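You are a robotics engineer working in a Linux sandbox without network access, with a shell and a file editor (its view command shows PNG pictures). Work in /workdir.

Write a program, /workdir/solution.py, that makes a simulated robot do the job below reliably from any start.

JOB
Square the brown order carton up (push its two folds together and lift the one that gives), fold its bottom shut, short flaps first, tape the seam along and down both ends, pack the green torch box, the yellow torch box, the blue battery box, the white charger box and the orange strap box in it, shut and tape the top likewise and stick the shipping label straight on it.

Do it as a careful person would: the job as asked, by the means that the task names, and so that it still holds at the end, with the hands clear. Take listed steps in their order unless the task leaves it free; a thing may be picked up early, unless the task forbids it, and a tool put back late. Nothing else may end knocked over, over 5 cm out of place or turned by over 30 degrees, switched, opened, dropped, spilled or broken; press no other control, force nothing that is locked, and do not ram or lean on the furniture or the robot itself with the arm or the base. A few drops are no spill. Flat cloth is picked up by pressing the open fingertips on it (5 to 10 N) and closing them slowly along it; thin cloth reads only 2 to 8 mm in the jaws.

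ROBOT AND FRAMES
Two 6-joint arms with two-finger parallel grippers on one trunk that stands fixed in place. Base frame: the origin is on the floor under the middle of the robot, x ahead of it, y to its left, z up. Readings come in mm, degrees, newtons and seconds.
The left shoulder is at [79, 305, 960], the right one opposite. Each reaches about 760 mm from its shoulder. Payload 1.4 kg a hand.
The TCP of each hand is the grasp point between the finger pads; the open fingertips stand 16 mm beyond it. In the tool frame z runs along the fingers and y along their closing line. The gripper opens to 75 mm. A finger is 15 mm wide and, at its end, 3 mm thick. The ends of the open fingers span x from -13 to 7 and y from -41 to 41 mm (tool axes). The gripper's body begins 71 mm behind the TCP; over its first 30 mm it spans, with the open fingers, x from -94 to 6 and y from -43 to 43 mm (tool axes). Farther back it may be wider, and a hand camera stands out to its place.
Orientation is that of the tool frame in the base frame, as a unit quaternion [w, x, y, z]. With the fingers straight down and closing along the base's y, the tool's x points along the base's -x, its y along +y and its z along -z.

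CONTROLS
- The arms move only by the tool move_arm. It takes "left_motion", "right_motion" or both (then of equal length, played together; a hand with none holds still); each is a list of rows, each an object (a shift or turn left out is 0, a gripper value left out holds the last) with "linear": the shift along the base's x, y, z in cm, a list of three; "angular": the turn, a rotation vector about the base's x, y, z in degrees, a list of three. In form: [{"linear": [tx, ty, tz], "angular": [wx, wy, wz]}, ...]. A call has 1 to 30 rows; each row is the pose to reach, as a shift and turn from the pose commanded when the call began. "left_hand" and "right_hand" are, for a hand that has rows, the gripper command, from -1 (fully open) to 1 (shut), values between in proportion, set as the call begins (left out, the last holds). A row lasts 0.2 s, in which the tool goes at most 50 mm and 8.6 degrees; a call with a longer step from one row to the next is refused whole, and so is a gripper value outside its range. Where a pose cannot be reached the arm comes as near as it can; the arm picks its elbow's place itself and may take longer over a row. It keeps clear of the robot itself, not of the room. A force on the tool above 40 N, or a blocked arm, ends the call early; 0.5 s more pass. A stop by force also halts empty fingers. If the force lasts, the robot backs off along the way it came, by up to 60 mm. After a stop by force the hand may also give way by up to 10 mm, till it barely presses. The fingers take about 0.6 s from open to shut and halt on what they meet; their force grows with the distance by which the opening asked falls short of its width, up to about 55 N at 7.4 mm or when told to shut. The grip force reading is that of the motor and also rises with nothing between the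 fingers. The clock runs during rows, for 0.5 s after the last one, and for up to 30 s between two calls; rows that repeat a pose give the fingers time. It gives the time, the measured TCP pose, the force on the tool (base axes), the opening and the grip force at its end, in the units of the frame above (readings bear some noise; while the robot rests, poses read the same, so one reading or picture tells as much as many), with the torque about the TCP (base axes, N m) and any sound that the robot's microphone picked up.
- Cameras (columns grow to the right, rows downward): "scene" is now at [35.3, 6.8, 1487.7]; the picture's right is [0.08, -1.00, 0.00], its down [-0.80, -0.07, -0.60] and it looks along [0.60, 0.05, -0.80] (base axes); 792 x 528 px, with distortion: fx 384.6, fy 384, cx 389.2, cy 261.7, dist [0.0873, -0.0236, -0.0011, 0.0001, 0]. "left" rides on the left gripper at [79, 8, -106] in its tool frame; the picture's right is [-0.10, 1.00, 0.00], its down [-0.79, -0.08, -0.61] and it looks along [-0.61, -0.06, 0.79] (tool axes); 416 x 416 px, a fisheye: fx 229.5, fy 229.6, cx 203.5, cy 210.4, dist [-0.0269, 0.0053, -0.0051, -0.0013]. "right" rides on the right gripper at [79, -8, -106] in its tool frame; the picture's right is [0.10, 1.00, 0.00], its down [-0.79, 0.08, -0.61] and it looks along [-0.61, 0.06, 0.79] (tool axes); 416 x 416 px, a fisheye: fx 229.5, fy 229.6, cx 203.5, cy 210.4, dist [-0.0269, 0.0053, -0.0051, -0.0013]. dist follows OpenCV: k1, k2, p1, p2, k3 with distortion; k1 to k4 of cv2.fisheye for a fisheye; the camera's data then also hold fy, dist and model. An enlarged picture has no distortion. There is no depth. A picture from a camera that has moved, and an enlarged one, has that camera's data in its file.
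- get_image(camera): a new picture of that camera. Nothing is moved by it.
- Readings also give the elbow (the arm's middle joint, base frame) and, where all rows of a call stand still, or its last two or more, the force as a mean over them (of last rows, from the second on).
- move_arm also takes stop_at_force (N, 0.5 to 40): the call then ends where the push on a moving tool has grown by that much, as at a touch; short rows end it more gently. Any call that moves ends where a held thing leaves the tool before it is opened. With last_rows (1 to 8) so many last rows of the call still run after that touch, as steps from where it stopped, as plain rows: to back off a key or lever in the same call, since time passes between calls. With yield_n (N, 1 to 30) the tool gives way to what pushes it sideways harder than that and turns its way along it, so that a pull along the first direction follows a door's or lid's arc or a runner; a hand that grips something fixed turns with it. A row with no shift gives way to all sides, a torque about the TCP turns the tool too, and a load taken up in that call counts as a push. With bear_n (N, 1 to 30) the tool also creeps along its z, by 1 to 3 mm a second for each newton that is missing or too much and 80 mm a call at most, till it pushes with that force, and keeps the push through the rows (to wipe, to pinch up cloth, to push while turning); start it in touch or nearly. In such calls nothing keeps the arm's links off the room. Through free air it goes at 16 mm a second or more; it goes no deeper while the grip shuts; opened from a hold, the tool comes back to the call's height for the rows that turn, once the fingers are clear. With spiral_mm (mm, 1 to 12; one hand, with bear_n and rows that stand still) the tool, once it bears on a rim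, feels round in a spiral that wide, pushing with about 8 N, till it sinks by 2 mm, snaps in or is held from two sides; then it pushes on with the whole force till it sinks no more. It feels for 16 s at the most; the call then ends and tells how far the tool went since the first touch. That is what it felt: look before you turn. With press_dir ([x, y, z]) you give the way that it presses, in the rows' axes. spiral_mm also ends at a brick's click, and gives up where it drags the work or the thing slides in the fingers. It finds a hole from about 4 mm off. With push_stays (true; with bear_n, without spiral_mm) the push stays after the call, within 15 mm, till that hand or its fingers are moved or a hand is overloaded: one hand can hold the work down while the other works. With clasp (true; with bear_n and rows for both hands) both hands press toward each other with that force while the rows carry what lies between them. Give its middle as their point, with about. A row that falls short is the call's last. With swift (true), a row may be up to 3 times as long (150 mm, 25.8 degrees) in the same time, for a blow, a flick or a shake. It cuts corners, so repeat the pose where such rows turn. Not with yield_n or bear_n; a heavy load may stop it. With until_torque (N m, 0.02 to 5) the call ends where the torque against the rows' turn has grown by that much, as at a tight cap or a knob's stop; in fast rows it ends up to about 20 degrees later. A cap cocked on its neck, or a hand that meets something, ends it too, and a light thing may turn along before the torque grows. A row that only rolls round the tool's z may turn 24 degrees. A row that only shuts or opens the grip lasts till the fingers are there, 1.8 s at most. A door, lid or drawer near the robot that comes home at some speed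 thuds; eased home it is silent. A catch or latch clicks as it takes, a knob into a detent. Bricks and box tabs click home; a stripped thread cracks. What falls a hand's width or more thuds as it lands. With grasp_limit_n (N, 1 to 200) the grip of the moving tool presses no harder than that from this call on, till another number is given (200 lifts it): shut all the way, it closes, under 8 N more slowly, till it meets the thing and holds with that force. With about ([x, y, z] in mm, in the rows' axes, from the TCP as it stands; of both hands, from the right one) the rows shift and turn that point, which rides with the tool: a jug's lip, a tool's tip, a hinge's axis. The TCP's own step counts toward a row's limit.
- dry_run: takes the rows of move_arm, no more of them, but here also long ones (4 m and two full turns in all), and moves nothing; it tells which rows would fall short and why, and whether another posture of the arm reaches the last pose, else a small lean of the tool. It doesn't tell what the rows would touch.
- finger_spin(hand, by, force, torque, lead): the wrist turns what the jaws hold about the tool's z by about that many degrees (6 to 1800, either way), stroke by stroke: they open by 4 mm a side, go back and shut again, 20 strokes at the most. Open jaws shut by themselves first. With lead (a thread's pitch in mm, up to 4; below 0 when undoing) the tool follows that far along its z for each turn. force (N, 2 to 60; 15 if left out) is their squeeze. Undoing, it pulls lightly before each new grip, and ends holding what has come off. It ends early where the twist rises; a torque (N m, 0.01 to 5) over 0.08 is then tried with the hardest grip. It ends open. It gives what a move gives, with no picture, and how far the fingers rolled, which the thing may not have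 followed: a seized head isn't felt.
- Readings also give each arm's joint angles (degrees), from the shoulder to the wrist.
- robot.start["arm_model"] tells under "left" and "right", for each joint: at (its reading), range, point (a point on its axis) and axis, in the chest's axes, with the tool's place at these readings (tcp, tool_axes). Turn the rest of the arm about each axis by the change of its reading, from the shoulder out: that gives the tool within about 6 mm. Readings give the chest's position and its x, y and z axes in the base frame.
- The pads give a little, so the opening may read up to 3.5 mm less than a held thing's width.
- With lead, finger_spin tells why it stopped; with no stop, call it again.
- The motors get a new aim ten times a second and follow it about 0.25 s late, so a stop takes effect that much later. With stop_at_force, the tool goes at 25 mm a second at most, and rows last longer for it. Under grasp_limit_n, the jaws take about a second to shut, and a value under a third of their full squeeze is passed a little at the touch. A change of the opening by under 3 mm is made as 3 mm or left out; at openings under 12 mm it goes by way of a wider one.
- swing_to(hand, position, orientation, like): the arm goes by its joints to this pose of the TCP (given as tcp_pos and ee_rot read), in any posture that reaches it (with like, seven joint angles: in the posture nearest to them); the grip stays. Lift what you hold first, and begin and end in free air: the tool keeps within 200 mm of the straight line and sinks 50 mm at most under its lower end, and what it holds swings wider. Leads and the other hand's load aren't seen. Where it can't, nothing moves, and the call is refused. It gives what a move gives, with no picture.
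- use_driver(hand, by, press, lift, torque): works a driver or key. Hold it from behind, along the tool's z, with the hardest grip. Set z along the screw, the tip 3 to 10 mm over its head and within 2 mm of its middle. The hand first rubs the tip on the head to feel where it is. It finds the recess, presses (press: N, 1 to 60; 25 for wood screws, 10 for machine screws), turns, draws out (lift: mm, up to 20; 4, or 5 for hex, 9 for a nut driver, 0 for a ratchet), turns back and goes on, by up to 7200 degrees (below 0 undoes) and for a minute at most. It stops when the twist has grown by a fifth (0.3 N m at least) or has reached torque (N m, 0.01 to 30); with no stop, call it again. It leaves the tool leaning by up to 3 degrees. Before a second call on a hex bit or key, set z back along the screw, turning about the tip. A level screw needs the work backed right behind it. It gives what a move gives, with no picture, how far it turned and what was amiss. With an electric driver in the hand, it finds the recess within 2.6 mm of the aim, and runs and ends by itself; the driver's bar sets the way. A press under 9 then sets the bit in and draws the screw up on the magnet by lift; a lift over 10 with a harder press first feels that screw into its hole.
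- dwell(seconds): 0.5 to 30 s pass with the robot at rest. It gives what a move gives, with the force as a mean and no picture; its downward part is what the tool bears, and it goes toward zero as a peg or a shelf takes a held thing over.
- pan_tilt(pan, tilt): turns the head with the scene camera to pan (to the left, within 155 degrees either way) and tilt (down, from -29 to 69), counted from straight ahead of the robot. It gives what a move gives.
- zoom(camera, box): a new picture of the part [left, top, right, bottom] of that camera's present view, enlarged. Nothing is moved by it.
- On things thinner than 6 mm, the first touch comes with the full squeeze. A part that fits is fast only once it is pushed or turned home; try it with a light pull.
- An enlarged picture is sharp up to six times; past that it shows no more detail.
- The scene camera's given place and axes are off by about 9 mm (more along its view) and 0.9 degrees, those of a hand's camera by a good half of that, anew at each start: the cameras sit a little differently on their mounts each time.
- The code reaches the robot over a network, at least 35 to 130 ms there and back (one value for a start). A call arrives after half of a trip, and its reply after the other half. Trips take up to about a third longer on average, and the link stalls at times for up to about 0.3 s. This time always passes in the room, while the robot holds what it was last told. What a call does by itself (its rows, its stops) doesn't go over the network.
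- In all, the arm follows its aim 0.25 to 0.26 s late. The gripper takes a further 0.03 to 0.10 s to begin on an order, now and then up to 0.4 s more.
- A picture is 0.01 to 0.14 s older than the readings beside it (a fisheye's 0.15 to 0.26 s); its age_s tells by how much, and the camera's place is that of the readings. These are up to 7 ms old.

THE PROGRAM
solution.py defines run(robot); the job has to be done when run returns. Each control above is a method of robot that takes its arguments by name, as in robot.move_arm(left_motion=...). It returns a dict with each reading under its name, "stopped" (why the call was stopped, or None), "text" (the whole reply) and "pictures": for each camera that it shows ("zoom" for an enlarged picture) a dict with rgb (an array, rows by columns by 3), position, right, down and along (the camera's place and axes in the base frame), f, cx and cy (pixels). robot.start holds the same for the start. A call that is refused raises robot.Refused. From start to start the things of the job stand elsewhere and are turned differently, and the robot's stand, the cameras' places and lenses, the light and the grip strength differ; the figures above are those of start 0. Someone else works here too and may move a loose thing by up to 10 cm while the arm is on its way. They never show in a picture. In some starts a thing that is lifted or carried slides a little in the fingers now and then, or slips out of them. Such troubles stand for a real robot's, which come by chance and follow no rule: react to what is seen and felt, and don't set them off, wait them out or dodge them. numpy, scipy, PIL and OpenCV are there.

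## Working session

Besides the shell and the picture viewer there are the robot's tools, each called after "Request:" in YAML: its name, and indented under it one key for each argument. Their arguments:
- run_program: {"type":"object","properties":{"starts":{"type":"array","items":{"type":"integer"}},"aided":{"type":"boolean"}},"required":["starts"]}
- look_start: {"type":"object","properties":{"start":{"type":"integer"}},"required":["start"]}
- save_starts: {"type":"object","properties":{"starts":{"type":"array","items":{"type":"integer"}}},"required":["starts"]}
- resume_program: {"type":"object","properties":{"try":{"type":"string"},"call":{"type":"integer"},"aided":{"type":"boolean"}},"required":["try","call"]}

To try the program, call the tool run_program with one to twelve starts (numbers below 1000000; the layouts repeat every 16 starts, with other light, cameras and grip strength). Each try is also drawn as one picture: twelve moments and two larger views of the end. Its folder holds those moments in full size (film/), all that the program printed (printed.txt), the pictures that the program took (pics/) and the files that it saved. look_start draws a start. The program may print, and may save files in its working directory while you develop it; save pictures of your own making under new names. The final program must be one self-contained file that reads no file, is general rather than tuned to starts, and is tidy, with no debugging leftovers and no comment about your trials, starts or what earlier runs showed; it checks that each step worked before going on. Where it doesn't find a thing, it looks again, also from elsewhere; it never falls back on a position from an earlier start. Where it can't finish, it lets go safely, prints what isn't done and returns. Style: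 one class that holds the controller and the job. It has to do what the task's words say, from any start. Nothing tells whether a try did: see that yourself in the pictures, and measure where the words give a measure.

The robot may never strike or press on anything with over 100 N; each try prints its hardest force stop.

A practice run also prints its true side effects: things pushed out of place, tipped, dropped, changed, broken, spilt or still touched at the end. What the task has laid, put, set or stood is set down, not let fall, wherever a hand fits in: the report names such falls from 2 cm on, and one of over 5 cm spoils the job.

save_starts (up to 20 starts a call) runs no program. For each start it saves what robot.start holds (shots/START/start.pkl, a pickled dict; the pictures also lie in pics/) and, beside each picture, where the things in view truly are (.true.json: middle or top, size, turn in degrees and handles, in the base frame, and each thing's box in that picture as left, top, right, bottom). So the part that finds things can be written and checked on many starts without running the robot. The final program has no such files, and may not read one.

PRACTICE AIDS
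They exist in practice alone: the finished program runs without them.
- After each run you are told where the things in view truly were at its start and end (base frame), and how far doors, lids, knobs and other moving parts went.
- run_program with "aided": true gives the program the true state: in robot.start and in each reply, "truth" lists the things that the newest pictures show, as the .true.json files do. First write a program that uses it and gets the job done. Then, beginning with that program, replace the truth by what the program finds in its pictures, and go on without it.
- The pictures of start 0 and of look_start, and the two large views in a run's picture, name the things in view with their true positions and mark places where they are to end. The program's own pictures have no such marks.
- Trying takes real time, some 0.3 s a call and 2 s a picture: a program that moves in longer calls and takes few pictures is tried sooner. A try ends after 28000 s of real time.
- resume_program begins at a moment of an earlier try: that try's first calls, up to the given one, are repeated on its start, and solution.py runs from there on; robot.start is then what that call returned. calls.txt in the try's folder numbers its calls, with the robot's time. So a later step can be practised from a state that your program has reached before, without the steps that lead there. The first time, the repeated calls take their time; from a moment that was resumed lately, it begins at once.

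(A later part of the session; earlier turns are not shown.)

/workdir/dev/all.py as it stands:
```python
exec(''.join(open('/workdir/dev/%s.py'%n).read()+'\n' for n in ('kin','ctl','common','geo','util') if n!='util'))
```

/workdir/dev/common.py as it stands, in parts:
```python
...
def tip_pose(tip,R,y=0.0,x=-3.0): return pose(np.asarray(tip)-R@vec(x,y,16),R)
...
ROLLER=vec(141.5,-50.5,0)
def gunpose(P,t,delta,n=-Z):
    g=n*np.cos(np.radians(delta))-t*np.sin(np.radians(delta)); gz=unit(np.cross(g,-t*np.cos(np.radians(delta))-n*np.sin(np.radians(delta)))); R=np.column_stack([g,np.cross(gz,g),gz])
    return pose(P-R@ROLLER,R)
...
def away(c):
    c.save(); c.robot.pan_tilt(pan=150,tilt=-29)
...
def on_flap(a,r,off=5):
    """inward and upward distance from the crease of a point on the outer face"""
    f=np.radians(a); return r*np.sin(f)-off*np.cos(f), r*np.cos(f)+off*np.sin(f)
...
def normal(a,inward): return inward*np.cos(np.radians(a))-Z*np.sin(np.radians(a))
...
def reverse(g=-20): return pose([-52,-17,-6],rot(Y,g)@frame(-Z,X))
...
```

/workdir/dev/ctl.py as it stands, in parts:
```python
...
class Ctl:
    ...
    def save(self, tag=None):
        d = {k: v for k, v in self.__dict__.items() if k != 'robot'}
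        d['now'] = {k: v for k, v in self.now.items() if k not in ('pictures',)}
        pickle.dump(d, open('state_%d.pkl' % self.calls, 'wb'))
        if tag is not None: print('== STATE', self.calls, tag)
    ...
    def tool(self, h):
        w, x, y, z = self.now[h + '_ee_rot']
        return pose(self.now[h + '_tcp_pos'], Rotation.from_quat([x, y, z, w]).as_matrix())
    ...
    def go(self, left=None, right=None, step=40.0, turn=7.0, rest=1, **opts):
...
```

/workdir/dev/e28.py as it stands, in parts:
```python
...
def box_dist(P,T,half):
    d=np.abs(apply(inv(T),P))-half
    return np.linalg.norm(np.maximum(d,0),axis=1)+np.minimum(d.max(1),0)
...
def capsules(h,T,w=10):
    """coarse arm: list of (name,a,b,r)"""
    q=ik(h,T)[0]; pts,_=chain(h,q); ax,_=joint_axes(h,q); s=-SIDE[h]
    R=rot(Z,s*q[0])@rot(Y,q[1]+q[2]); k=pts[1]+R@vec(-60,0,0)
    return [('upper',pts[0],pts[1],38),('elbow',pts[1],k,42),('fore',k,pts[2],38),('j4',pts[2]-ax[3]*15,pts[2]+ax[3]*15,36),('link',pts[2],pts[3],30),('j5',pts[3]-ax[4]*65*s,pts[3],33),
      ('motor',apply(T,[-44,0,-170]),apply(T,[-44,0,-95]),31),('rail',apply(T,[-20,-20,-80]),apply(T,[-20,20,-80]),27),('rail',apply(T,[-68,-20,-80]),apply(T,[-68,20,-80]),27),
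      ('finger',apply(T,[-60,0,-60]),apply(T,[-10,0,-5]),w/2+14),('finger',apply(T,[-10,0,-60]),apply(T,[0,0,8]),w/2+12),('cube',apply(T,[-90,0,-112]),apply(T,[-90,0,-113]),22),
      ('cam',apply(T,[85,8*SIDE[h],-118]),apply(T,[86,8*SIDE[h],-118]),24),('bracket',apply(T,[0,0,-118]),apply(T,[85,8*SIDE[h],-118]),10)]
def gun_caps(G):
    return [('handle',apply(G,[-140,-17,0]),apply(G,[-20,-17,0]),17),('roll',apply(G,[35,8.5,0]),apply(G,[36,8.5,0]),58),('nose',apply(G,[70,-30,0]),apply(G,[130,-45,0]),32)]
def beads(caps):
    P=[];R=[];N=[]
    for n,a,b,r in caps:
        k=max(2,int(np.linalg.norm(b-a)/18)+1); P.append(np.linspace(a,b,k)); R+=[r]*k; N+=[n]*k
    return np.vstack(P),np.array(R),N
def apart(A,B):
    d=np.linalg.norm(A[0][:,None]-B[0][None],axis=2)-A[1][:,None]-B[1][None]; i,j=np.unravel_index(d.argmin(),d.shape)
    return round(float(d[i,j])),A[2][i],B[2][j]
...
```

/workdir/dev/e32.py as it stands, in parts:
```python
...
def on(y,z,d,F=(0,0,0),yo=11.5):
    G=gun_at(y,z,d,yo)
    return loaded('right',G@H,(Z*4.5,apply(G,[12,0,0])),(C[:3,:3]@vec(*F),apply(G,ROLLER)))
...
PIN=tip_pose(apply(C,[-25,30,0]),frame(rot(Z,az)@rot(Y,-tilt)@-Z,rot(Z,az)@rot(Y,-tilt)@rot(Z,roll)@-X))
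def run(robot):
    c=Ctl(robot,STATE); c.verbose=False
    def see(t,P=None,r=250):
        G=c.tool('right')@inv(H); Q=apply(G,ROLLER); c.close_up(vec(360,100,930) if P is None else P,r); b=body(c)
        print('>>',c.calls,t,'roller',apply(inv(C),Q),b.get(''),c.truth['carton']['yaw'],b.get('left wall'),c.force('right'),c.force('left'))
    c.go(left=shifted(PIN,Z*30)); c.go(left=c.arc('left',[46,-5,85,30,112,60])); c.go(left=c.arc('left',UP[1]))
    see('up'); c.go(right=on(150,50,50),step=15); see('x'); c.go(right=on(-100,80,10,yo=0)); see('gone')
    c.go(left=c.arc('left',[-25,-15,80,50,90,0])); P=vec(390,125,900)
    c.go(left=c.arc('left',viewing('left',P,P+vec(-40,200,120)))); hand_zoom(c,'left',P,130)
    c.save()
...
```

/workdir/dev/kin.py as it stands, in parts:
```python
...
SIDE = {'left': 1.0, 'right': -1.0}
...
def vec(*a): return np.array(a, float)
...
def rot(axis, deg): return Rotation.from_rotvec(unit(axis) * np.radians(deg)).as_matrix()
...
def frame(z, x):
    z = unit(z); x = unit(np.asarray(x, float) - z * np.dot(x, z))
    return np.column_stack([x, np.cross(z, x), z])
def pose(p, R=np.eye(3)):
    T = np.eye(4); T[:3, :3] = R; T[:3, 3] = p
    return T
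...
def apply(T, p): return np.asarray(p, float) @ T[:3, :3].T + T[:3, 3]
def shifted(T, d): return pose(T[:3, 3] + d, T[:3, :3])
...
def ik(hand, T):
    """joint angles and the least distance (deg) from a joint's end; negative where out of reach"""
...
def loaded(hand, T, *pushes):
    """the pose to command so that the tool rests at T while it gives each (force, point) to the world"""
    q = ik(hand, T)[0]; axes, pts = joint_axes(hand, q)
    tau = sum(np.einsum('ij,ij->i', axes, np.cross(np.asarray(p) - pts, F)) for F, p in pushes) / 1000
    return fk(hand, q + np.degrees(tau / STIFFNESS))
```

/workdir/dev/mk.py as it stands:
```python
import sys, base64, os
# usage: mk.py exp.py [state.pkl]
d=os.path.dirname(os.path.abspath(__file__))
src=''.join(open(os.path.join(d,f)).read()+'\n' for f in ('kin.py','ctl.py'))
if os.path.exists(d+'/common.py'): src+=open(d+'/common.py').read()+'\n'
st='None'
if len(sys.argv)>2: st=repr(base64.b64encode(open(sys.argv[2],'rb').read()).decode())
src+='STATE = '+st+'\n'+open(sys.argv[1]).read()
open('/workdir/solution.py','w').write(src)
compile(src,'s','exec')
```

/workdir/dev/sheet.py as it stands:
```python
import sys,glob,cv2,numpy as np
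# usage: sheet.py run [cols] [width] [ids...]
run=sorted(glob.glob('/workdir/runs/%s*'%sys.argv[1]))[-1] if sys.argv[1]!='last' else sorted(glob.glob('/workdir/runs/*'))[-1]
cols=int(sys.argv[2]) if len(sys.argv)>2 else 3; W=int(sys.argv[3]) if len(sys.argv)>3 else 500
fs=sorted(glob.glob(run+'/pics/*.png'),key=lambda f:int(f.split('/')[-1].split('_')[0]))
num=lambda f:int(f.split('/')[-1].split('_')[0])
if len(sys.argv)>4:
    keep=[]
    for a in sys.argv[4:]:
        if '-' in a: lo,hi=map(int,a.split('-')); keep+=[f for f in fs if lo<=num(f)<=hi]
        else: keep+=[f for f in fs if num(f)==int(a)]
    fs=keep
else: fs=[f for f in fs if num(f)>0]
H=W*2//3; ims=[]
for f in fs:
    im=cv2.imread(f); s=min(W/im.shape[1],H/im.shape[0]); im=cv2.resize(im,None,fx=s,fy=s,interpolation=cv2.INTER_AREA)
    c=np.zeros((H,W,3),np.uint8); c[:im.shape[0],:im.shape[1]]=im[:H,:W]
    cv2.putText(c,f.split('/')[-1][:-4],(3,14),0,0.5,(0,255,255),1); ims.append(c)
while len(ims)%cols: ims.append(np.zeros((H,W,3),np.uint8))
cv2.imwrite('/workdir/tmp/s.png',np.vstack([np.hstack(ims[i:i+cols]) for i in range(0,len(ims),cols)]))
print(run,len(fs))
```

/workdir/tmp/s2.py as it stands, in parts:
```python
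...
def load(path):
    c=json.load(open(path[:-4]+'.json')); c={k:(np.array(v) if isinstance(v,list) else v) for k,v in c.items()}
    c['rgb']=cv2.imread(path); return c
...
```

View /workdir/tmp/s.png

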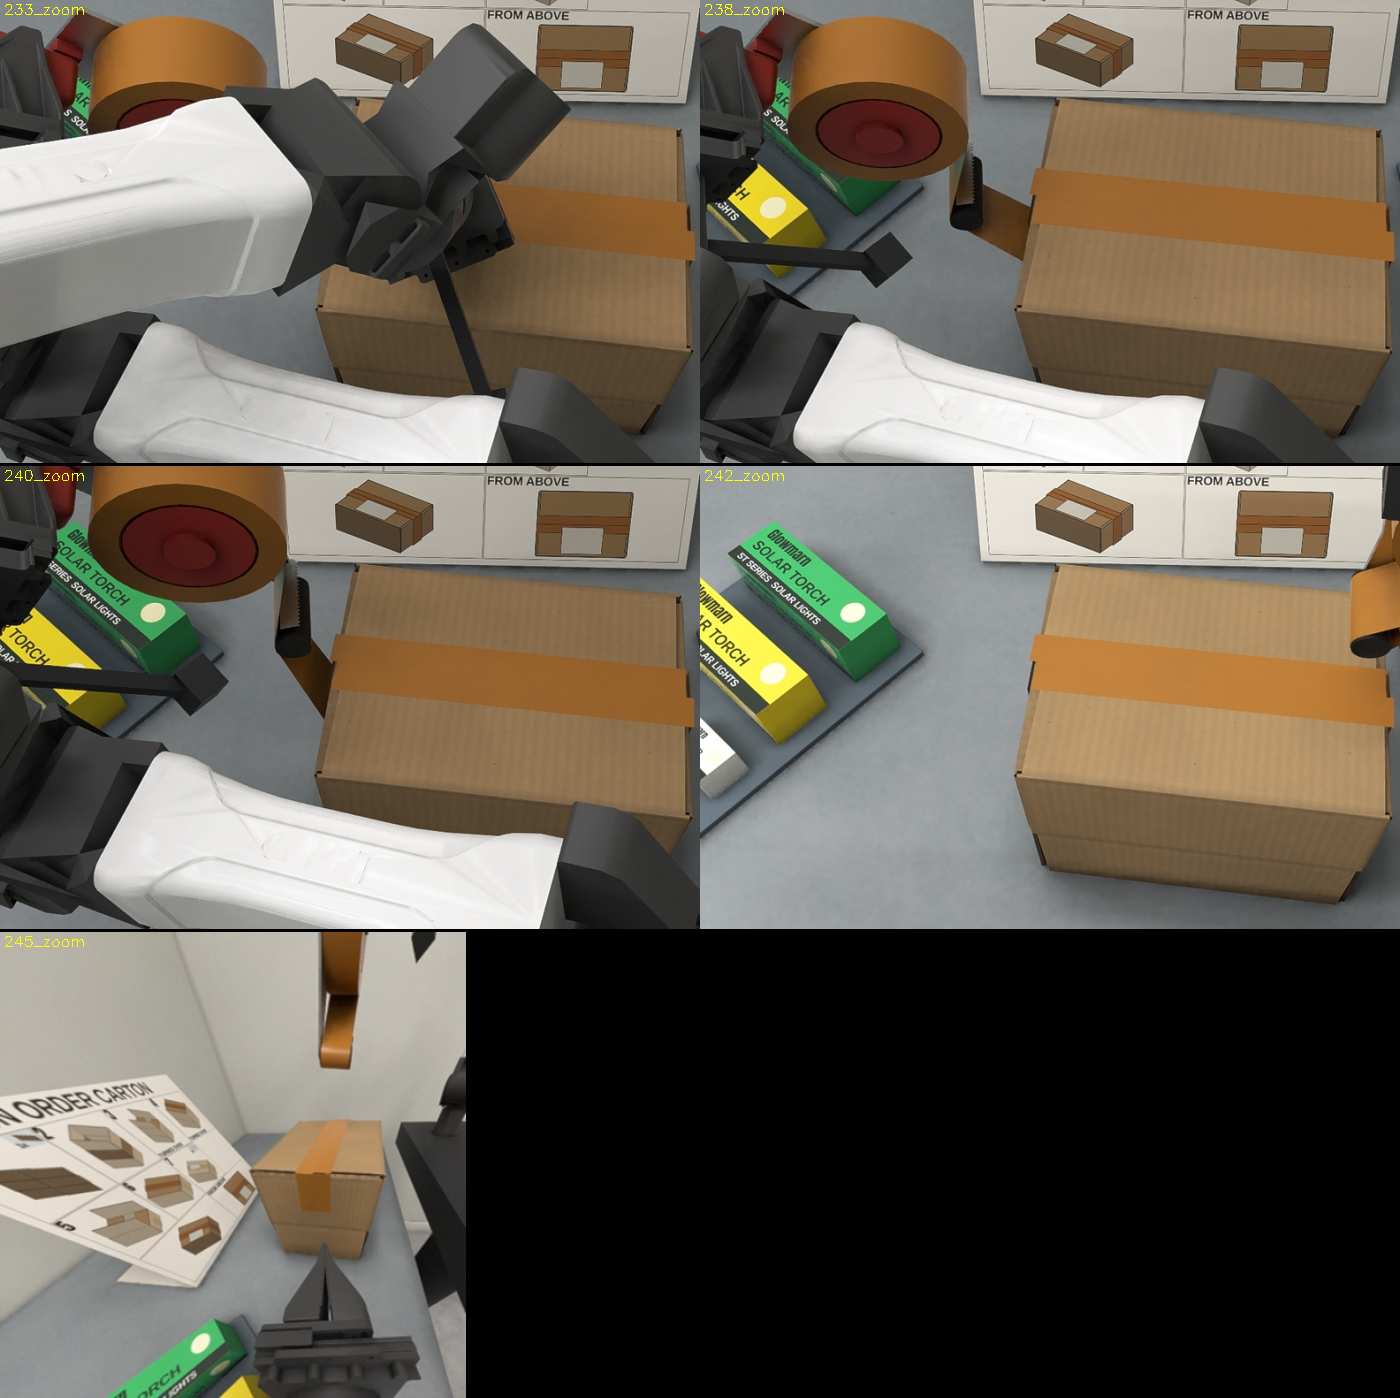

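```bash
cd /workdir && python3 - <<'EOF'
s=open('dev/e32.py').read()
i=s.index("    see('up');")
s=s[:i]+'''    for y,z,d in ((163,-78,35),(165,-78,20),(168,-78,5),(170,-78,-10),(185,-78,-20)):
        c.go(right=on(y,z,d),step=8,turn=4); see(d,vec(390,140,900),140)
    c.save()
UP=[[-25,-15,80,50,90,0],[-25,-10,55,60,90,0]]
'''
open('dev/e33.py','w').write(s)
EOF
python3 dev/mk.py dev/e33.py runs/067_start9/state_177.pkl
```

```text
(no output)
```

Request:
resume_program:
  try: "067_start9"
  call: 177
  aided: true

```text
start 9: the program ran to its end; ended at 281 s after 13 calls; force stops 0; side effects: od gun is still touched; picture: runs/069_start9/film.png
truly, at the start (base frame, mm): brown order carton middle [399.0, 126.0, 742.0], turned -87.0 degrees; green torch box middle [551.0, 375.0, 776.0], turned -128.0 degrees; brown order carton inside top [357.0, 124.0, 833.0], turned -87.0 degrees; yellow torch box middle [480.0, 431.0, 776.0], turned -128.0 degrees; blue battery box middle [450.0, 521.0, 759.0], turned -128.0 degrees; white charger box middle [385.0, 440.0, 765.0], turned -128.0 degrees; orange strap box middle [363.0, 524.0, 760.0], turned -128.0 degrees; shipping label middle [488.0, -412.0, 823.0], turned -83.0 degrees; brown order carton back bottom flap middle [314.0, -58.0, 752.0], turned to 0.0 degrees (shut 90.0, open 0.0); brown order carton front bottom flap middle [305.0, 122.0, 742.0], turned to 0.0 degrees (shut 90.0, open 0.0); brown order carton back wall middle [407.0, -54.0, 752.0], turned to 178.0 degrees (shut 90.0, open 0.0); brown order carton left bottom flap middle [308.0, 157.0, 749.0], turned to 0.0 degrees (shut 90.0, open 0.0); order board middle [457.0, 449.0, 744.0], turned -128.0 degrees; brown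 order carton left wall middle [397.0, 161.0, 749.0], turned to 2.0 degrees (shut 90.0, open 0.0); brown order carton back top flap middle [501.0, -49.0, 752.0], turned to 0.0 degrees (shut 90.0, open 0.0); brown order carton left top flap middle [487.0, 165.0, 749.0], turned to 0.0 degrees (shut 90.0, open 0.0)
truly, at the end (base frame, mm): brown order carton middle [293.0, -3.0, 879.0], turned -94.0 degrees; green torch box middle [551.0, 375.0, 776.0], turned -128.0 degrees; brown order carton inside top [385.0, -8.0, 921.0], turned -94.0 degrees; yellow torch box middle [480.0, 431.0, 776.0], turned -128.0 degrees; blue battery box middle [450.0, 521.0, 759.0], turned -128.0 degrees; white charger box middle [385.0, 440.0, 765.0], turned -128.0 degrees; orange strap box middle [363.0, 524.0, 760.0], turned -128.0 degrees; shipping label middle [488.0, -412.0, 823.0], turned -83.0 degrees; red tape gun middle [406.0, 96.0, 1023.0], turned 81.0 degrees; brown order carton left bottom flap middle [392.0, 75.0, 923.0], turned to 89.9 degrees (shut 90.0, open 0.0); brown order carton back bottom flap middle [431.0, -6.0, 927.0], turned to 89.9 degrees (shut 90.0, open 0.0); brown order carton front bottom flap middle [339.0, -5.0, 927.0], turned to 90.2 degrees (shut 90.0, open 0.0); brown order carton left wall middle [393.0, 121.0, 879.0], turned to 91.8 degrees (shut 90.0, open 0.0); brown order carton back wall middle [477.0, -9.0, 879.0], turned to 88.2 degrees (shut 90.0, open 0.0); brown order carton right bottom flap middle [378.0, -86.0, 923.0], turned to 89.9 degrees (shut 90.0, open 0.0); brown order carton left top flap middle [393.0, 121.0, 789.0], turned to -0.0 degrees (shut 90.0, open 0.0)
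truly, parts that move: brown order carton back bottom flap turns from 90 (shut) to 0 (open) degrees: 0 at the start, 0 to 90 on the way, 89.9 at the end; brown order carton front bottom flap turns from 90 (shut) to 0 (open) degrees: 0 at the start, 0 to 90.2 on the way, 90.2 at the end; brown order carton back wall turns from 90 (shut) to 0 (open) degrees: 178 at the start, 88.2 to 178 on the way, 88.2 at the end; brown order carton left bottom flap turns from 90 (shut) to 0 (open) degrees: 0 at the start, 0 to 89.9 on the way, 89.9 at the end; brown order carton left wall turns from 90 (shut) to 0 (open) degrees: 2 at the start, 2 to 91.8 on the way, 91.8 at the end; brown order carton back top flap turns from 90 (shut) to 0 (open) degrees: 0 at the start, 0 to 0 on the way, 0 at the end; brown order carton left top flap turns from 90 (shut) to 0 (open) degrees: 0 at the start, 0 to 0 on the way, -0 at the end; brown order carton right bottom flap turns from 90 (shut) to 0 (open) degrees: 89.9 at the start, 89.9 to 89.9 on the way, 89.9 at the end
>> 182 35 roller [  1.2 163.1 -78.2] ([291.0, -1.0, 879.0], None) -94.0 ([391.0, 122.0, 879.0], 91.8) [-1.6 -4.8 -4.3] [ 1.7 -0.8  0.3]
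>> 184 20 roller [  1.6 181.5 -65.4] ([292.0, -2.0, 879.0], None) -94.0 ([392.0, 121.0, 879.0], 91.8) [-1.6 -2.2 -2.1] [ 0.2 -0.4  1. ]
>> 186 5 roller [  1.1 196.2 -46.5] ([293.0, -3.0, 879.0], None) -94.0 ([393.0, 121.0, 879.0], 91.8) [ 0.2  3.8 -1.5] [ 1.1 -0.1  0.2]
>> 188 -10 roller [  4.8 204.5 -21. ] ([293.0, -3.0, 879.0], None) -94.0 ([393.0, 121.0, 879.0], 91.8) [0.6 2.8 0.9] [ 0.5 -0.1  0.1]
>> 190 -20 roller [ 10.1 214.2  -4.6] ([293.0, -3.0, 879.0], None) -94.0 ([393.0, 121.0, 879.0], 91.8) [-0.4  0.5  1.6] [ 0.5 -0.5  1.2]
```

```bash
cd /workdir && python3 dev/sheet.py last 3 520
```

```text
/workdir/runs/069_start9 6
```

View /workdir/tmp/s.png

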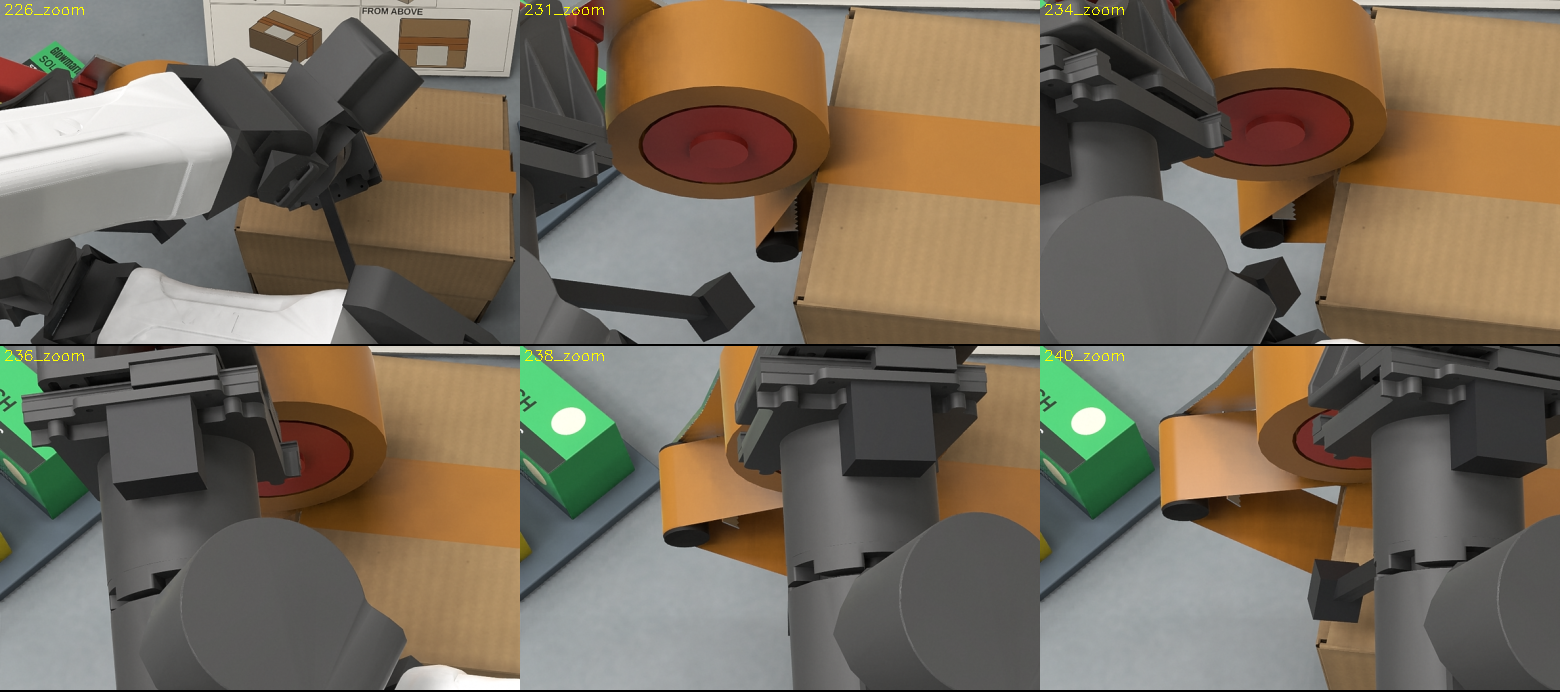

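```bash
cd /workdir && python3 - <<'EOF'
s=open('dev/e32.py').read()
i=s.index("    c.go(left=shifted(PIN,Z*30))"); j=s.index("    see('up');")
s=s[:i]+"    c.go(right=on(150,-42,58),step=8)\n"+s[i:j]+'''    for y,z,d in ((148,-35,40),(150,-30,25),(150,-28,15),(142,-28,15),(134,-28,15),(124,-28,15)):
        c.go(right=on(y,z,d,yo=5),step=8,turn=4); see(d,vec(390,140,900),140)
    c.save()
UP=[[-25,-15,80,50,90,0],[-25,-10,55,60,90,0]]
'''
open('dev/e34.py','w').write(s)
EOF
python3 dev/mk.py dev/e34.py runs/065_start9/state_163.pkl
```

```text
(no output)
```

Request:
resume_program:
  try: "065_start9"
  call: 163
  aided: true

```text
start 9: the program ran to its end; ended at 272 s after 16 calls; force stops 0; side effects: od gun is still touched; picture: runs/070_start9/film.png
truly, at the start (base frame, mm): brown order carton middle [399.0, 126.0, 742.0], turned -87.0 degrees; green torch box middle [551.0, 375.0, 776.0], turned -128.0 degrees; brown order carton inside top [357.0, 124.0, 833.0], turned -87.0 degrees; yellow torch box middle [480.0, 431.0, 776.0], turned -128.0 degrees; blue battery box middle [450.0, 521.0, 759.0], turned -128.0 degrees; white charger box middle [385.0, 440.0, 765.0], turned -128.0 degrees; orange strap box middle [363.0, 524.0, 760.0], turned -128.0 degrees; shipping label middle [488.0, -412.0, 823.0], turned -83.0 degrees; brown order carton back bottom flap middle [314.0, -58.0, 752.0], turned to 0.0 degrees (shut 90.0, open 0.0); brown order carton front bottom flap middle [305.0, 122.0, 742.0], turned to 0.0 degrees (shut 90.0, open 0.0); brown order carton back wall middle [407.0, -54.0, 752.0], turned to 178.0 degrees (shut 90.0, open 0.0); brown order carton left bottom flap middle [308.0, 157.0, 749.0],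 turned to 0.0 degrees (shut 90.0, open 0.0); order board middle [457.0, 449.0, 744.0], turned -128.0 degrees; brown order carton left wall middle [397.0, 161.0, 749.0], turned to 2.0 degrees (shut 90.0, open 0.0); brown order carton back top flap middle [501.0, -49.0, 752.0], turned to 0.0 degrees (shut 90.0, open 0.0); brown order carton left top flap middle [487.0, 165.0, 749.0], turned to 0.0 degrees (shut 90.0, open 0.0)
truly, at the end (base frame, mm): brown order carton middle [292.0, -23.0, 879.0], turned -93.0 degrees; green torch box middle [551.0, 375.0, 776.0], turned -128.0 degrees; brown order carton inside top [384.0, -27.0, 921.0], turned -93.0 degrees; yellow torch box middle [480.0, 431.0, 776.0], turned -128.0 degrees; blue battery box middle [450.0, 521.0, 759.0], turned -128.0 degrees; white charger box middle [385.0, 440.0, 765.0], turned -128.0 degrees; orange strap box middle [363.0, 524.0, 760.0], turned -128.0 degrees; shipping label middle [488.0, -412.0, 823.0], turned -83.0 degrees; red tape gun middle [385.0, 113.0, 1051.0], turned -70.0 degrees; brown order carton left bottom flap middle [389.0, 57.0, 923.0], turned to 89.9 degrees (shut 90.0, open 0.0); brown order carton left wall middle [390.0, 103.0, 879.0], turned to 91.8 degrees (shut 90.0, open 0.0); brown order carton back bottom flap middle [430.0, -23.0, 927.0], turned to 90.0 degrees (shut 90.0, open 0.0); brown order carton front bottom flap middle [338.0, -25.0, 927.0], turned to 90.2 degrees (shut 90.0, open 0.0); brown order carton back wall middle [476.0, -25.0, 879.0], turned to 88.2 degrees (shut 90.0, open 0.0); brown order carton right bottom flap middle [379.0, -105.0, 923.0], turned to 89.9 degrees (shut 90.0, open 0.0); brown order carton left top flap middle [390.0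, 103.0, 789.0], turned to -0.0 degrees (shut 90.0, open 0.0)
truly, parts that move: brown order carton back bottom flap turns from 90 (shut) to 0 (open) degrees: 0 at the start, 0 to 90.1 on the way, 90 at the end; brown order carton front bottom flap turns from 90 (shut) to 0 (open) degrees: 0 at the start, 0 to 90.2 on the way, 90.2 at the end; brown order carton back wall turns from 90 (shut) to 0 (open) degrees: 178 at the start, 88.2 to 178 on the way, 88.2 at the end; brown order carton left bottom flap turns from 90 (shut) to 0 (open) degrees: 0 at the start, 0 to 89.9 on the way, 89.9 at the end; brown order carton left wall turns from 90 (shut) to 0 (open) degrees: 2 at the start, 2 to 91.8 on the way, 91.8 at the end; brown order carton back top flap turns from 90 (shut) to 0 (open) degrees: 0 at the start, 0 to 0 on the way, 0 at the end; brown order carton left top flap turns from 90 (shut) to 0 (open) degrees: 0 at the start, 0 to 0 on the way, -0 at the end; brown order carton right bottom flap turns from 90 (shut) to 0 (open) degrees: 89.9 at the start, 89.9 to 89.9 on the way, 89.9 at the end
>> 169 40 roller [  2.3 148.4 -33.5] ([292.0, -2.0, 879.0], None) -94.0 ([393.0, 121.0, 879.0], 91.8) [-1.7 -4.8 -4.5] [ 0.  -1.4 -1.4]
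>> 171 25 roller [  1.8 151.6 -28.3] ([292.0, -2.0, 879.0], None) -94.0 ([393.0, 121.0, 879.0], 91.8) [ 0.8  2.8 -4.4] [ 1. -1. -1.]
>> 173 15 roller [  2.2 152.  -25.7] ([292.0, -2.0, 879.0], None) -94.0 ([393.0, 121.0, 879.0], 91.8) [ 0.5  1.1 -4.3] [ 0.3 -0.5 -1.4]
>> 175 15 roller [  1.5 149.2 -24.3] ([292.0, -5.0, 879.0], None) -94.0 ([392.0, 119.0, 879.0], 91.8) [ 1.   2.5 -4.4] [ 1.   0.  -1.5]
>> 177 15 roller [  1.6 142.7 -24.2] ([292.0, -12.0, 879.0], None) -93.0 ([391.0, 113.0, 879.0], 91.8) [ 0.   2.1 -4.1] [ 1.4  0.1 -1.8]
>> 179 15 roller [  1.6 132.6 -23.7] ([292.0, -23.0, 879.0], None) -93.0 ([390.0, 103.0, 879.0], 91.8) [ 0.8  4.6 -5.9] [ 1.2 -0.6 -0.8]
```

```bash
cd /workdir && python3 - <<'EOF'
s=open('dev/e32.py').read()
i=s.index("    c.go(left=shifted(PIN,Z*30))")
s=s[:i]+'''    for y,z,d in ((142,-88,50),(142,-96,50),(142,-105,52),(142,-120,54),(142,-140,58),(142,-160,62)):
        c.go(right=on(y,z,d,(0,-2,0),yo=10),step=8,turn=4); see(d,vec(390,140,900),140)
    c.save()
'''
open('dev/e35.py','w').write(s)
EOF
python3 dev/mk.py dev/e35.py runs/066_start9/state_169.pkl
```

```text
(no output)
```

Request:
resume_program:
  try: "066_start9"
  call: 169
  aided: true

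```text
start 9: the program crashed; ended at 264 s after 11 calls; force stops 0; side effects: od gun is still touched; od carton front bottom is still touched; picture: runs/071_start9/film.png
truly, at the start (base frame, mm): brown order carton middle [399.0, 126.0, 742.0], turned -87.0 degrees; green torch box middle [551.0, 375.0, 776.0], turned -128.0 degrees; brown order carton inside top [357.0, 124.0, 833.0], turned -87.0 degrees; yellow torch box middle [480.0, 431.0, 776.0], turned -128.0 degrees; blue battery box middle [450.0, 521.0, 759.0], turned -128.0 degrees; white charger box middle [385.0, 440.0, 765.0], turned -128.0 degrees; orange strap box middle [363.0, 524.0, 760.0], turned -128.0 degrees; shipping label middle [488.0, -412.0, 823.0], turned -83.0 degrees; brown order carton back bottom flap middle [314.0, -58.0, 752.0], turned to 0.0 degrees (shut 90.0, open 0.0); brown order carton front bottom flap middle [305.0, 122.0, 742.0], turned to 0.0 degrees (shut 90.0, open 0.0); brown order carton back wall middle [407.0, -54.0, 752.0], turned to 178.0 degrees (shut 90.0, open 0.0); brown order carton left bottom flap middle [308.0, 157.0, 749.0], turned to 0.0 degrees (shut 90.0, open 0.0); order board middle [457.0, 449.0, 744.0], turned -128.0 degrees; brown order carton left wall middle [397.0, 161.0, 749.0], turned to 2.0 degrees (shut 90.0, open 0.0); brown order carton back top flap middle [501.0, -49.0, 752.0], turned to 0.0 degrees (shut 90.0, open 0.0); brown order carton left top flap middle [487.0, 165.0, 749.0], turned to 0.0 degrees (shut 90.0, open 0.0)
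truly, at the end (base frame, mm): brown order carton middle [295.0, -2.0, 879.0], turned -94.0 degrees; green torch box middle [551.0, 375.0, 776.0], turned -128.0 degrees; brown order carton inside top [386.0, -8.0, 921.0], turned -94.0 degrees; yellow torch box middle [480.0, 431.0, 776.0], turned -128.0 degrees; blue battery box middle [450.0, 521.0, 759.0], turned -128.0 degrees; white charger box middle [385.0, 440.0, 765.0], turned -128.0 degrees; orange strap box middle [363.0, 524.0, 760.0], turned -128.0 degrees; shipping label middle [488.0, -412.0, 823.0], turned -83.0 degrees; brown order carton front bottom flap middle [340.0, -5.0, 927.0], turned to 90.2 degrees (shut 90.0, open 0.0); brown order carton left bottom flap middle [394.0, 75.0, 923.0], turned to 89.9 degrees (shut 90.0, open 0.0); red tape gun middle [379.0, 226.0, 914.0], turned -81.0 degrees; brown order carton back bottom flap middle [433.0, -6.0, 927.0], turned to 89.9 degrees (shut 90.0, open 0.0); brown order carton right bottom flap middle [380.0, -86.0, 923.0], turned to 89.9 degrees (shut 90.0, open 0.0); brown order carton left wall middle [395.0, 121.0, 879.0], turned to 91.8 degrees (shut 90.0, open 0.0); brown order carton back wall middle [478.0, -9.0, 879.0], turned to 88.2 degrees (shut 90.0, open 0.0); brown order carton right wall middle [378.0, -132.0, 879.0], turned to 91.8 degrees (shut 90.0, open 0.0)
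truly, parts that move: brown order carton back bottom flap turns from 90 (shut) to 0 (open) degrees: 0 at the start, 0 to 90 on the way, 89.9 at the end; brown order carton front bottom flap turns from 90 (shut) to 0 (open) degrees: 0 at the start, 0 to 90.2 on the way, 90.2 at the end; brown order carton back wall turns from 90 (shut) to 0 (open) degrees: 178 at the start, 88.2 to 178 on the way, 88.2 at the end; brown order carton left bottom flap turns from 90 (shut) to 0 (open) degrees: 0 at the start, 0 to 89.9 on the way, 89.9 at the end; brown order carton left wall turns from 90 (shut) to 0 (open) degrees: 2 at the start, 2 to 91.8 on the way, 91.8 at the end; brown order carton back top flap turns from 90 (shut) to 0 (open) degrees: 0 at the start, 0 to 0 on the way, 0 at the end; brown order carton left top flap turns from 90 (shut) to 0 (open) degrees: 0 at the start, 0 to 0 on the way, 0 at the end; brown order carton right bottom flap turns from 90 (shut) to 0 (open) degrees: 89.9 at the start, 89.9 to 89.9 on the way, 89.9 at the end
>> 171 50 roller [  0.5 141.  -81.5] ([291.0, -2.0, 879.0], None) -94.0 ([392.0, 121.0, 879.0], 91.8) [-0.8 -1.8 -3.9] [ 0.3 -0.1  7.6]
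>> 173 50 roller [  0.5 140.7 -88.3] ([291.0, -2.0, 879.0], None) -94.0 ([392.0, 121.0, 879.0], 91.8) [-2.2 -1.1 -3.5] [0.1 0.1 7.8]
>> 175 52 roller [  1.  141.  -97.5] ([291.0, -2.0, 879.0], None) -94.0 ([392.0, 121.0, 879.0], 91.8) [-1.4 -3.1 -3.1] [-0.1  0.6  6.6]
>> 177 54 roller [   1.3  140.5 -112.6] ([291.0, -2.0, 879.0], None) -94.0 ([392.0, 121.0, 879.0], 91.8) [-0.9 -0.6 -3.9] [-0.3 -0.7  8.1]
   ! ['the right forearm leant on something, up to 6 N']
>> 179 58 roller [   0.4  140.2 -128.5] ([295.0, -2.0, 879.0], None) -94.0 ([395.0, 121.0, 879.0], 91.8) [-0.5  0.2 -2.6] [ 0.8 -1.   5.7]
   margin right 0.008466741803943023
   ! ['right hand out of reach, approached as far as the arm can: row 1 (row 1: the arm would meet the other arm; short by 6.0 mm and 1.0 degrees)', 'the right forearm leant on something, up to 5 N']
stopped at call 180
```

```bash
cd /workdir
python3 - <<'EOF'
exec(open('/workdir/dev/all.py').read())
import glob
for s in range(16):
    T={}
    for f in sorted(glob.glob('shots/%d/pics/*.true.json'%s)):
        d=json.load(open(f)); d=d if isinstance(d,list) else d.get('things',d)
        for t in d: T[t['name']]=t
    if s==0: print(T['green torch box'],T['order board'])
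    out=[]
    for n in ('green torch box','yellow torch box','blue battery box','white charger box','orange strap box'):
        if n not in T: out.append(n[0]+' ?'); continue
        t=T[n]; p=np.array(t['centre']); r=np.hypot(p[0]-60,p[1]-300); az=np.degrees(np.arctan2(p[1]-300,p[0]-60))
        out.append('%s(%d,%d) r%d d%d'%(n[0],p[0],p[1],r,(t['yaw']-az+90)%180-90))
    b=T.get('order board'); print(s,b and (b['centre'][:2],b['yaw']),' '.join(out))
EOF
```

```text
{'name': 'green torch box', 'centre': [663.0, 458.0, 776.0], 'size': [172.0, 56.0, 56.0], 'yaw': -79.0, 'tilt': 0, 'foot_top_z': [748.0, 804.0], 'box': [187, 201, 269, 233]} {'name': 'order board', 'centre': [545.0, 435.0, 744.0], 'size': [210.0, 320.0, 8.0], 'yaw': -79.0, 'tilt': 0, 'foot_top_z': [740.0, 748.0], 'box': [163, 212, 277, 333]}
0 ([545.0, 435.0], -79.0) g(663,458) r623 d86 y(575,441) r533 d85 b(486,476) r460 d78 w(506,374) r452 d-88 o(427,412) r383 d84
1 None g(487,437) r448 d-80 y(567,478) r537 d-82 b(662,467) r624 d-78 w(616,560) r613 d-88 o(702,545) r687 d-83
2 ([500.0, 515.0], 100.0) g(382,493) r375 d69 y(471,509) r461 d73 b(559,472) r527 d80 w(540,575) r553 d70 o(618,536) r605 d77
3 ([525.0, 440.0], -104.0) g(641,411) r591 d65 y(554,433) r511 d60 b(489,503) r474 d50 w(464,402) r416 d61 o(409,469) r387 d50
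4 None g(758,442) r712 d-77 y(676,405) r624 d-75 b(582,420) r535 d-78 w(625,325) r565 d-68 o(540,344) r482 d-71
5 None g(596,436) r552 d71 y(507,442) r469 d68 b(430,500) r420 d57 w(423,396) r375 d71 o(357,453) r334 d58
6 ([442.0, 386.0], 72.0) g(328,423) r294 d47 y(413,395) r365 d56 b(474,321) r414 d69 w(506,420) r461 d56 o(556,349) r498 d66
7 None g(536,411) r488 d83 y(626,422) r578 d84 b(711,380) r655 d89 w(699,483) r664 d81 o(775,440) r728 d85
8 None g(645,503) r619 d65 y(555,511) r538 d61 b(480,570) r499 d52 w(471,467) r443 d62 o(405,525) r411 d51
9 ([457.0, 449.0], -128.0) g(551,375) r496 d43 y(480,431) r439 d34 b(450,521) r448 d22 w(385,440) r353 d28 o(363,524) r376 d15
10 None g(430,571) r458 d34 y(515,542) r515 d42 b(574,467) r540 d53 w(608,565) r608 d45 o(657,493) r627 d53
11 None g(569,613) r597 d-26 y(576,523) r562 d-18 b(531,439) r491 d-11 w(635,448) r593 d-9 o(589,373) r534 d-2
12 None g(554,423) r509 d87 y(466,405) r419 d86 b(377,440) r346 d77 w(398,338) r340 d-85 o(319,375) r269 d84
13 None g(682,429) r635 d59 y(597,459) r560 d54 b(539,534) r533 d44 w(505,436) r465 d54 o(456,508) r447 d43
14 ([460.0, 356.0], -90.0) g(580,355) r522 d83 y(490,355) r433 d82 b(410,408) r366 d72 w(409,304) r349 d89 o(340,357) r285 d78
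15 ([483.0, 446.0], -92.0) g(603,442) r561 d73 y(513,445) r475 d70 b(435,500) r425 d59 w(431,396) r383 d73 o(363,450) r338 d61
```

```bash
cd /workdir && cat > tmp/m1.py <<'EOF'
exec(open('/workdir/dev/all.py').read())
def ep(h,C,tip,psi,chi,rho,across,m):
    s=SIDE[h]; R=rot(Z,m*s*chi)@rot(X,s*psi)@rot(Y,m*rho)@frame(-s*Y,-Z)
    return C@pose(tip*vec(m,1,1)-R@vec(5,m*s*across,16),R)
def poses(C,m):
    R=C[:3,:3]; M=vec(m,1,1); out={}
    def L(h,T,*p): return loaded(h,T,*[(R@(F*M),apply(C,P*M)) for F,P in p])
    for a,F in ((-20,0),(50,4),(97,5.5)):
        u,v=on_flap(a,55); tip=vec(25,u-125,v); out['hold',a]='right',L('right',ep('right',C,tip,np.interp(a,[0,60],[25,45]),10,0,0,m),(normal(a,Y)*F,tip))
    for a,F,rho in ((-20,0,0),(50,4,0),(96,6,0),(96,6,60),(96,6,100)):
        u,v=on_flap(a,47); tip=vec(np.interp(a,[0,75],[-62,-48])+min(rho,40)/8,125-u,v); out['strad',a,rho]='left',L('left',ep('left',C,tip,15+rho/30,6-rho/25,rho,26,m),(normal(a,-Y)*F,tip))
    for a,F in ((-20,0),(25,2.5),(90,13)):
        u,v=on_flap(a,72,8); tip=vec(90-u,np.interp(a,[30,80],[-75,-55]),v); out['far',a]='right',L('right',ep('right',C,tip,np.interp(a,[0,60],[25,45]),np.interp(a,[0,60],[10,0]),0,0,m),(normal(a,-X)*F,tip))
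    for a,F in ((8,0),(50,5.5),(90,16)):
        u,v=on_flap(a,72,7); tip=vec(u-90,60,v); out['near',a]='left',L('left',ep('left',C,tip,np.interp(a,[0,60],[35,40]),0,0,-21,m),(normal(a,X)*F,tip))
    return out
for m in (1,-1):
  for z in (927,838):
    for xc,yaw,yc in ((425,0,0),(425,0,50),(425,6,50),(425,12,0),(425,12,50),(455,12,0),(455,12,50)):
        P=poses(pose([xc,yc,z],rot(Z,yaw)),m); r=[(round(ik(h,T)[1]),k) for k,(h,T) in P.items()]
        print(m,z,xc,yaw,yc,sorted(r)[:3])
EOF
python3 tmp/m1.py
```

```text
1 927 425 0 0 [(14, ('strad', -20, 0)), (20, ('strad', 50, 0)), (24, ('strad', 96, 60))]
1 927 425 0 50 [(6, ('strad', -20, 0)), (15, ('strad', 50, 0)), (20, ('strad', 96, 0))]
1 927 425 6 50 [(13, ('strad', -20, 0)), (19, ('far', -20)), (19, ('strad', 50, 0))]
1 927 425 12 0 [(0, ('far', -20)), (4, ('far', 25)), (13, ('hold', -20))]
1 927 425 12 50 [(0, ('far', -20)), (7, ('far', 25)), (16, ('strad', -20, 0))]
1 927 455 12 0 [(-8, ('far', 25)), (0, ('far', -20)), (6, ('hold', -20))]
1 927 455 12 50 [(-1, ('far', 25)), (0, ('far', -20)), (12, ('far', 90))]
1 838 425 0 0 [(14, ('strad', -20, 0)), (20, ('strad', 50, 0)), (24, ('strad', 96, 60))]
1 838 425 0 50 [(6, ('strad', -20, 0)), (15, ('strad', 50, 0)), (20, ('strad', 96, 0))]
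1 838 425 6 50 [(13, ('strad', -20, 0)), (19, ('strad', 50, 0)), (20, ('strad', 96, 0))]
1 838 425 12 0 [(10, ('strad', -20, 0)), (14, ('strad', 50, 0)), (15, ('strad', 96, 0))]
1 838 425 12 50 [(13, ('strad', 96, 0)), (14, ('strad', 50, 0)), (16, ('strad', -20, 0))]
1 838 455 12 0 [(0, ('far', -20)), (15, ('far', 25)), (17, ('strad', -20, 0))]
1 838 455 12 50 [(0, ('far', -20)), (12, ('far', 25)), (17, ('strad', -20, 0))]
-1 927 425 0 0 [(-51, ('strad', 96, 100)), (-22, ('strad', -20, 0)), (-14, ('strad', 96, 60))]
-1 927 425 0 50 [(-49, ('strad', 96, 100)), (-46, ('strad', -20, 0)), (-38, ('strad', 96, 60))]
-1 927 425 6 50 [(-55, ('strad', 96, 100)), (-18, ('strad', -20, 0)), (-18, ('strad', 96, 60))]
-1 927 425 12 0 [(-30, ('hold', -20)), (-20, ('strad', 96, 100)), (-2, ('far', -20))]
-1 927 425 12 50 [(-37, ('strad', 96, 100)), (-20, ('hold', -20)), (1, ('strad', 96, 60))]
-1 927 455 12 0 [(-47, ('hold', -20)), (-21, ('strad', 96, 100)), (-7, ('hold', 50))]
-1 927 455 12 50 [(-37, ('hold', -20)), (-37, ('strad', 96, 100)), (-2, ('hold', 50))]
-1 838 425 0 0 [(-51, ('strad', 96, 100)), (-14, ('strad', 96, 60)), (-2, ('strad', -20, 0))]
-1 838 425 0 50 [(-49, ('strad', 96, 100)), (-38, ('strad', 96, 60)), (-24, ('strad', -20, 0))]
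-1 838 425 6 50 [(-55, ('strad', 96, 100)), (-18, ('strad', 96, 60)), (-2, ('strad', -20, 0))]
-1 838 425 12 0 [(-20, ('strad', 96, 100)), (-13, ('hold', -20)), (5, ('far', -20))]
-1 838 425 12 50 [(-37, ('strad', 96, 100)), (-1, ('hold', -20)), (1, ('strad', 96, 60))]
-1 838 455 12 0 [(-21, ('strad', 96, 100)), (-19, ('hold', -20)), (3, ('far', -20))]
-1 838 455 12 50 [(-37, ('strad', 96, 100)), (-9, ('hold', -20)), (0, ('strad', 96, 60))]
```

```bash
cd /workdir && cat > tmp/opt3.py <<'EOF'
exec(open('/workdir/tmp/m1.py').read().split('for m in (1,-1):')[0])
import sys
from scipy.optimize import differential_evolution
def arm(C,H,y,z,d,F,yo,ti):
    G=C@pose([0,y,z],rot(Z,yo)@rot(Y,ti))@gunpose(vec(0,0,0),Y,d)
    return G,loaded('right',G@H,(Z*4.5,apply(G,[12,0,0])),(C[:3,:3]@vec(*F),apply(G,ROLLER)))
def reach(h,T):
    q,m=ik(h,T); return m if m<0.5 else m
def one(v,z,yc,show):
    xc,yaw,g,d0,dE,yo,ti,px,py,tilt,az,roll=v
    C=pose([xc,yc,z+2],rot(Z,yaw)); H=reverse(g); caps=[]; ms=[]
    for y,zz,d,F in ((-175,-50,d0,(0,0,0)),(-140,-50,d0,(0,6,0))): ms.append(reach('right',arm(C,H,y,zz,d,F,0,0)[1]))
    for y,zz,d,F in ((130,12,dE,(0,0,-4)),(153,-10,dE,(0,0,0)),(142,-20,dE,(0,-5,0)),(142,-58,dE,(0,-5,0))):
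        G,T=arm(C,H,y,zz,d,F,yo,ti); ms.append(min(reach('right',T),reach('right',G@H))); caps+=capsules('right',T,24)
    R=frame(rot(Z,az)@rot(Y,-tilt)@-Z,rot(Z,az)@rot(Y,-tilt)@rot(Z,roll)@-X); T=tip_pose(apply(C,[px,py,0]),R); A=loaded('left',T,(-Z*8,T[:3,3]))
    ms.append(min(ik('left',A)[1],ik('left',T)[1]))
    u,w=on_flap(-20,72,8); ms.append(ik('right',ep('right',C,vec(90-u,-75,w),25,6,0,0,1))[1])
    u,w=on_flap(-20,47); ms.append(ik('left',ep('left',C,vec(-62,125-u,w),15,6,0,26,1))[1])
    cl=apart(beads(capsules('left',A)),beads(caps))
    B=beads([c for c in capsules('left',T) if c[0] in ('rail','cam','motor','cube')]); own=(box_dist(B[0],C@pose([0,0,-95]),vec(93,128,95))-B[1]).min()
    gun=apart(beads(capsules('left',T)),beads(gun_caps(arm(C,H,130,12,dE,(0,0,0),yo,ti)[0])))[0]
    if show: print(z,yc,v,cl,np.round(ms),round(own),gun,ik('left',T)[0])
    return -min(cl[0],70)+8*sum(max(0,6-m) for m in ms)+3*max(0,10-own)+2*max(0,25-gun)+0.3*abs(yo)+0.2*dE+0.5*abs(ti)
yc=float(sys.argv[1]); z=float(sys.argv[2])
r=differential_evolution(lambda v:one(v,z,yc,False),[(420,465),(0,12),(0,25),(-15,0),(56,72),(-3,14),(-5,5),(-60,20),(-60,50),(10,45),(-70,30),(-110,110)],popsize=6,maxiter=70,seed=1,polish=False)
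one(r.x,z,yc,True)
EOF
(timeout 550 python3 tmp/opt3.py 0 927 & timeout 550 python3 tmp/opt3.py 50 927; wait)
```

```text
927.0 0.0 [454.4   0.7  14.3 -10.   62.8  12.9  -4.5 -44.5  -4.2  36.3  -8.8  29.6] (47, 'upper', 'j5') [10.  6. 20.  7. 15. 15. 49.  7. 14.] 53 64 [ 44.8  18.1  97.2  34.  110.3  59.9]
927.0 50.0 [421.9   6.2  14.5  -1.9  56.4  13.8  -4.1 -57.7  20.2  39.9   3.3  11.1] (30, 'fore', 'j5') [11.  6. 20.  7. 15. 17. 50.  8. 13.] 56 54 [ 47.2   4.1 114.1  33.7 119.6  54.1]
```

```bash
cd /workdir && python3 - <<'EOF'
exec(open('/workdir/dev/all.py').read())
for r,n in (('066_start9',174),('067_start9',184),('071_start9',180),('062_start9',151)):
    d=pickle.load(open('runs/%s/state_%d.pkl'%(r,n),'rb')); c=Ctl.__new__(Ctl); c.__dict__.update(d)
    L=beads(capsules('left',c.aim['left'])); L2=beads(capsules('left',c.tool('left')))
    print(r,'stopped at',apart(L,beads(capsules('right',c.tool('right'),24))),apart(L2,beads(capsules('right',c.tool('right'),24))),'before',apart(L,beads(capsules('right',c.aim['right'],24))))
EOF
```

```text
066_start9 stopped at (26, 'fore', 'j5') (34, 'fore', 'j5') before (6, 'rail', 'cam')
067_start9 stopped at (30, 'fore', 'fore') (35, 'fore', 'j5') before (22, 'fore', 'j5')
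071_start9 stopped at (4, 'cam', 'fore') (19, 'cam', 'fore') before (3, 'cam', 'fore')
062_start9 stopped at (14, 'upper', 'j5') (25, 'upper', 'j5') before (14, 'upper', 'j5')
```

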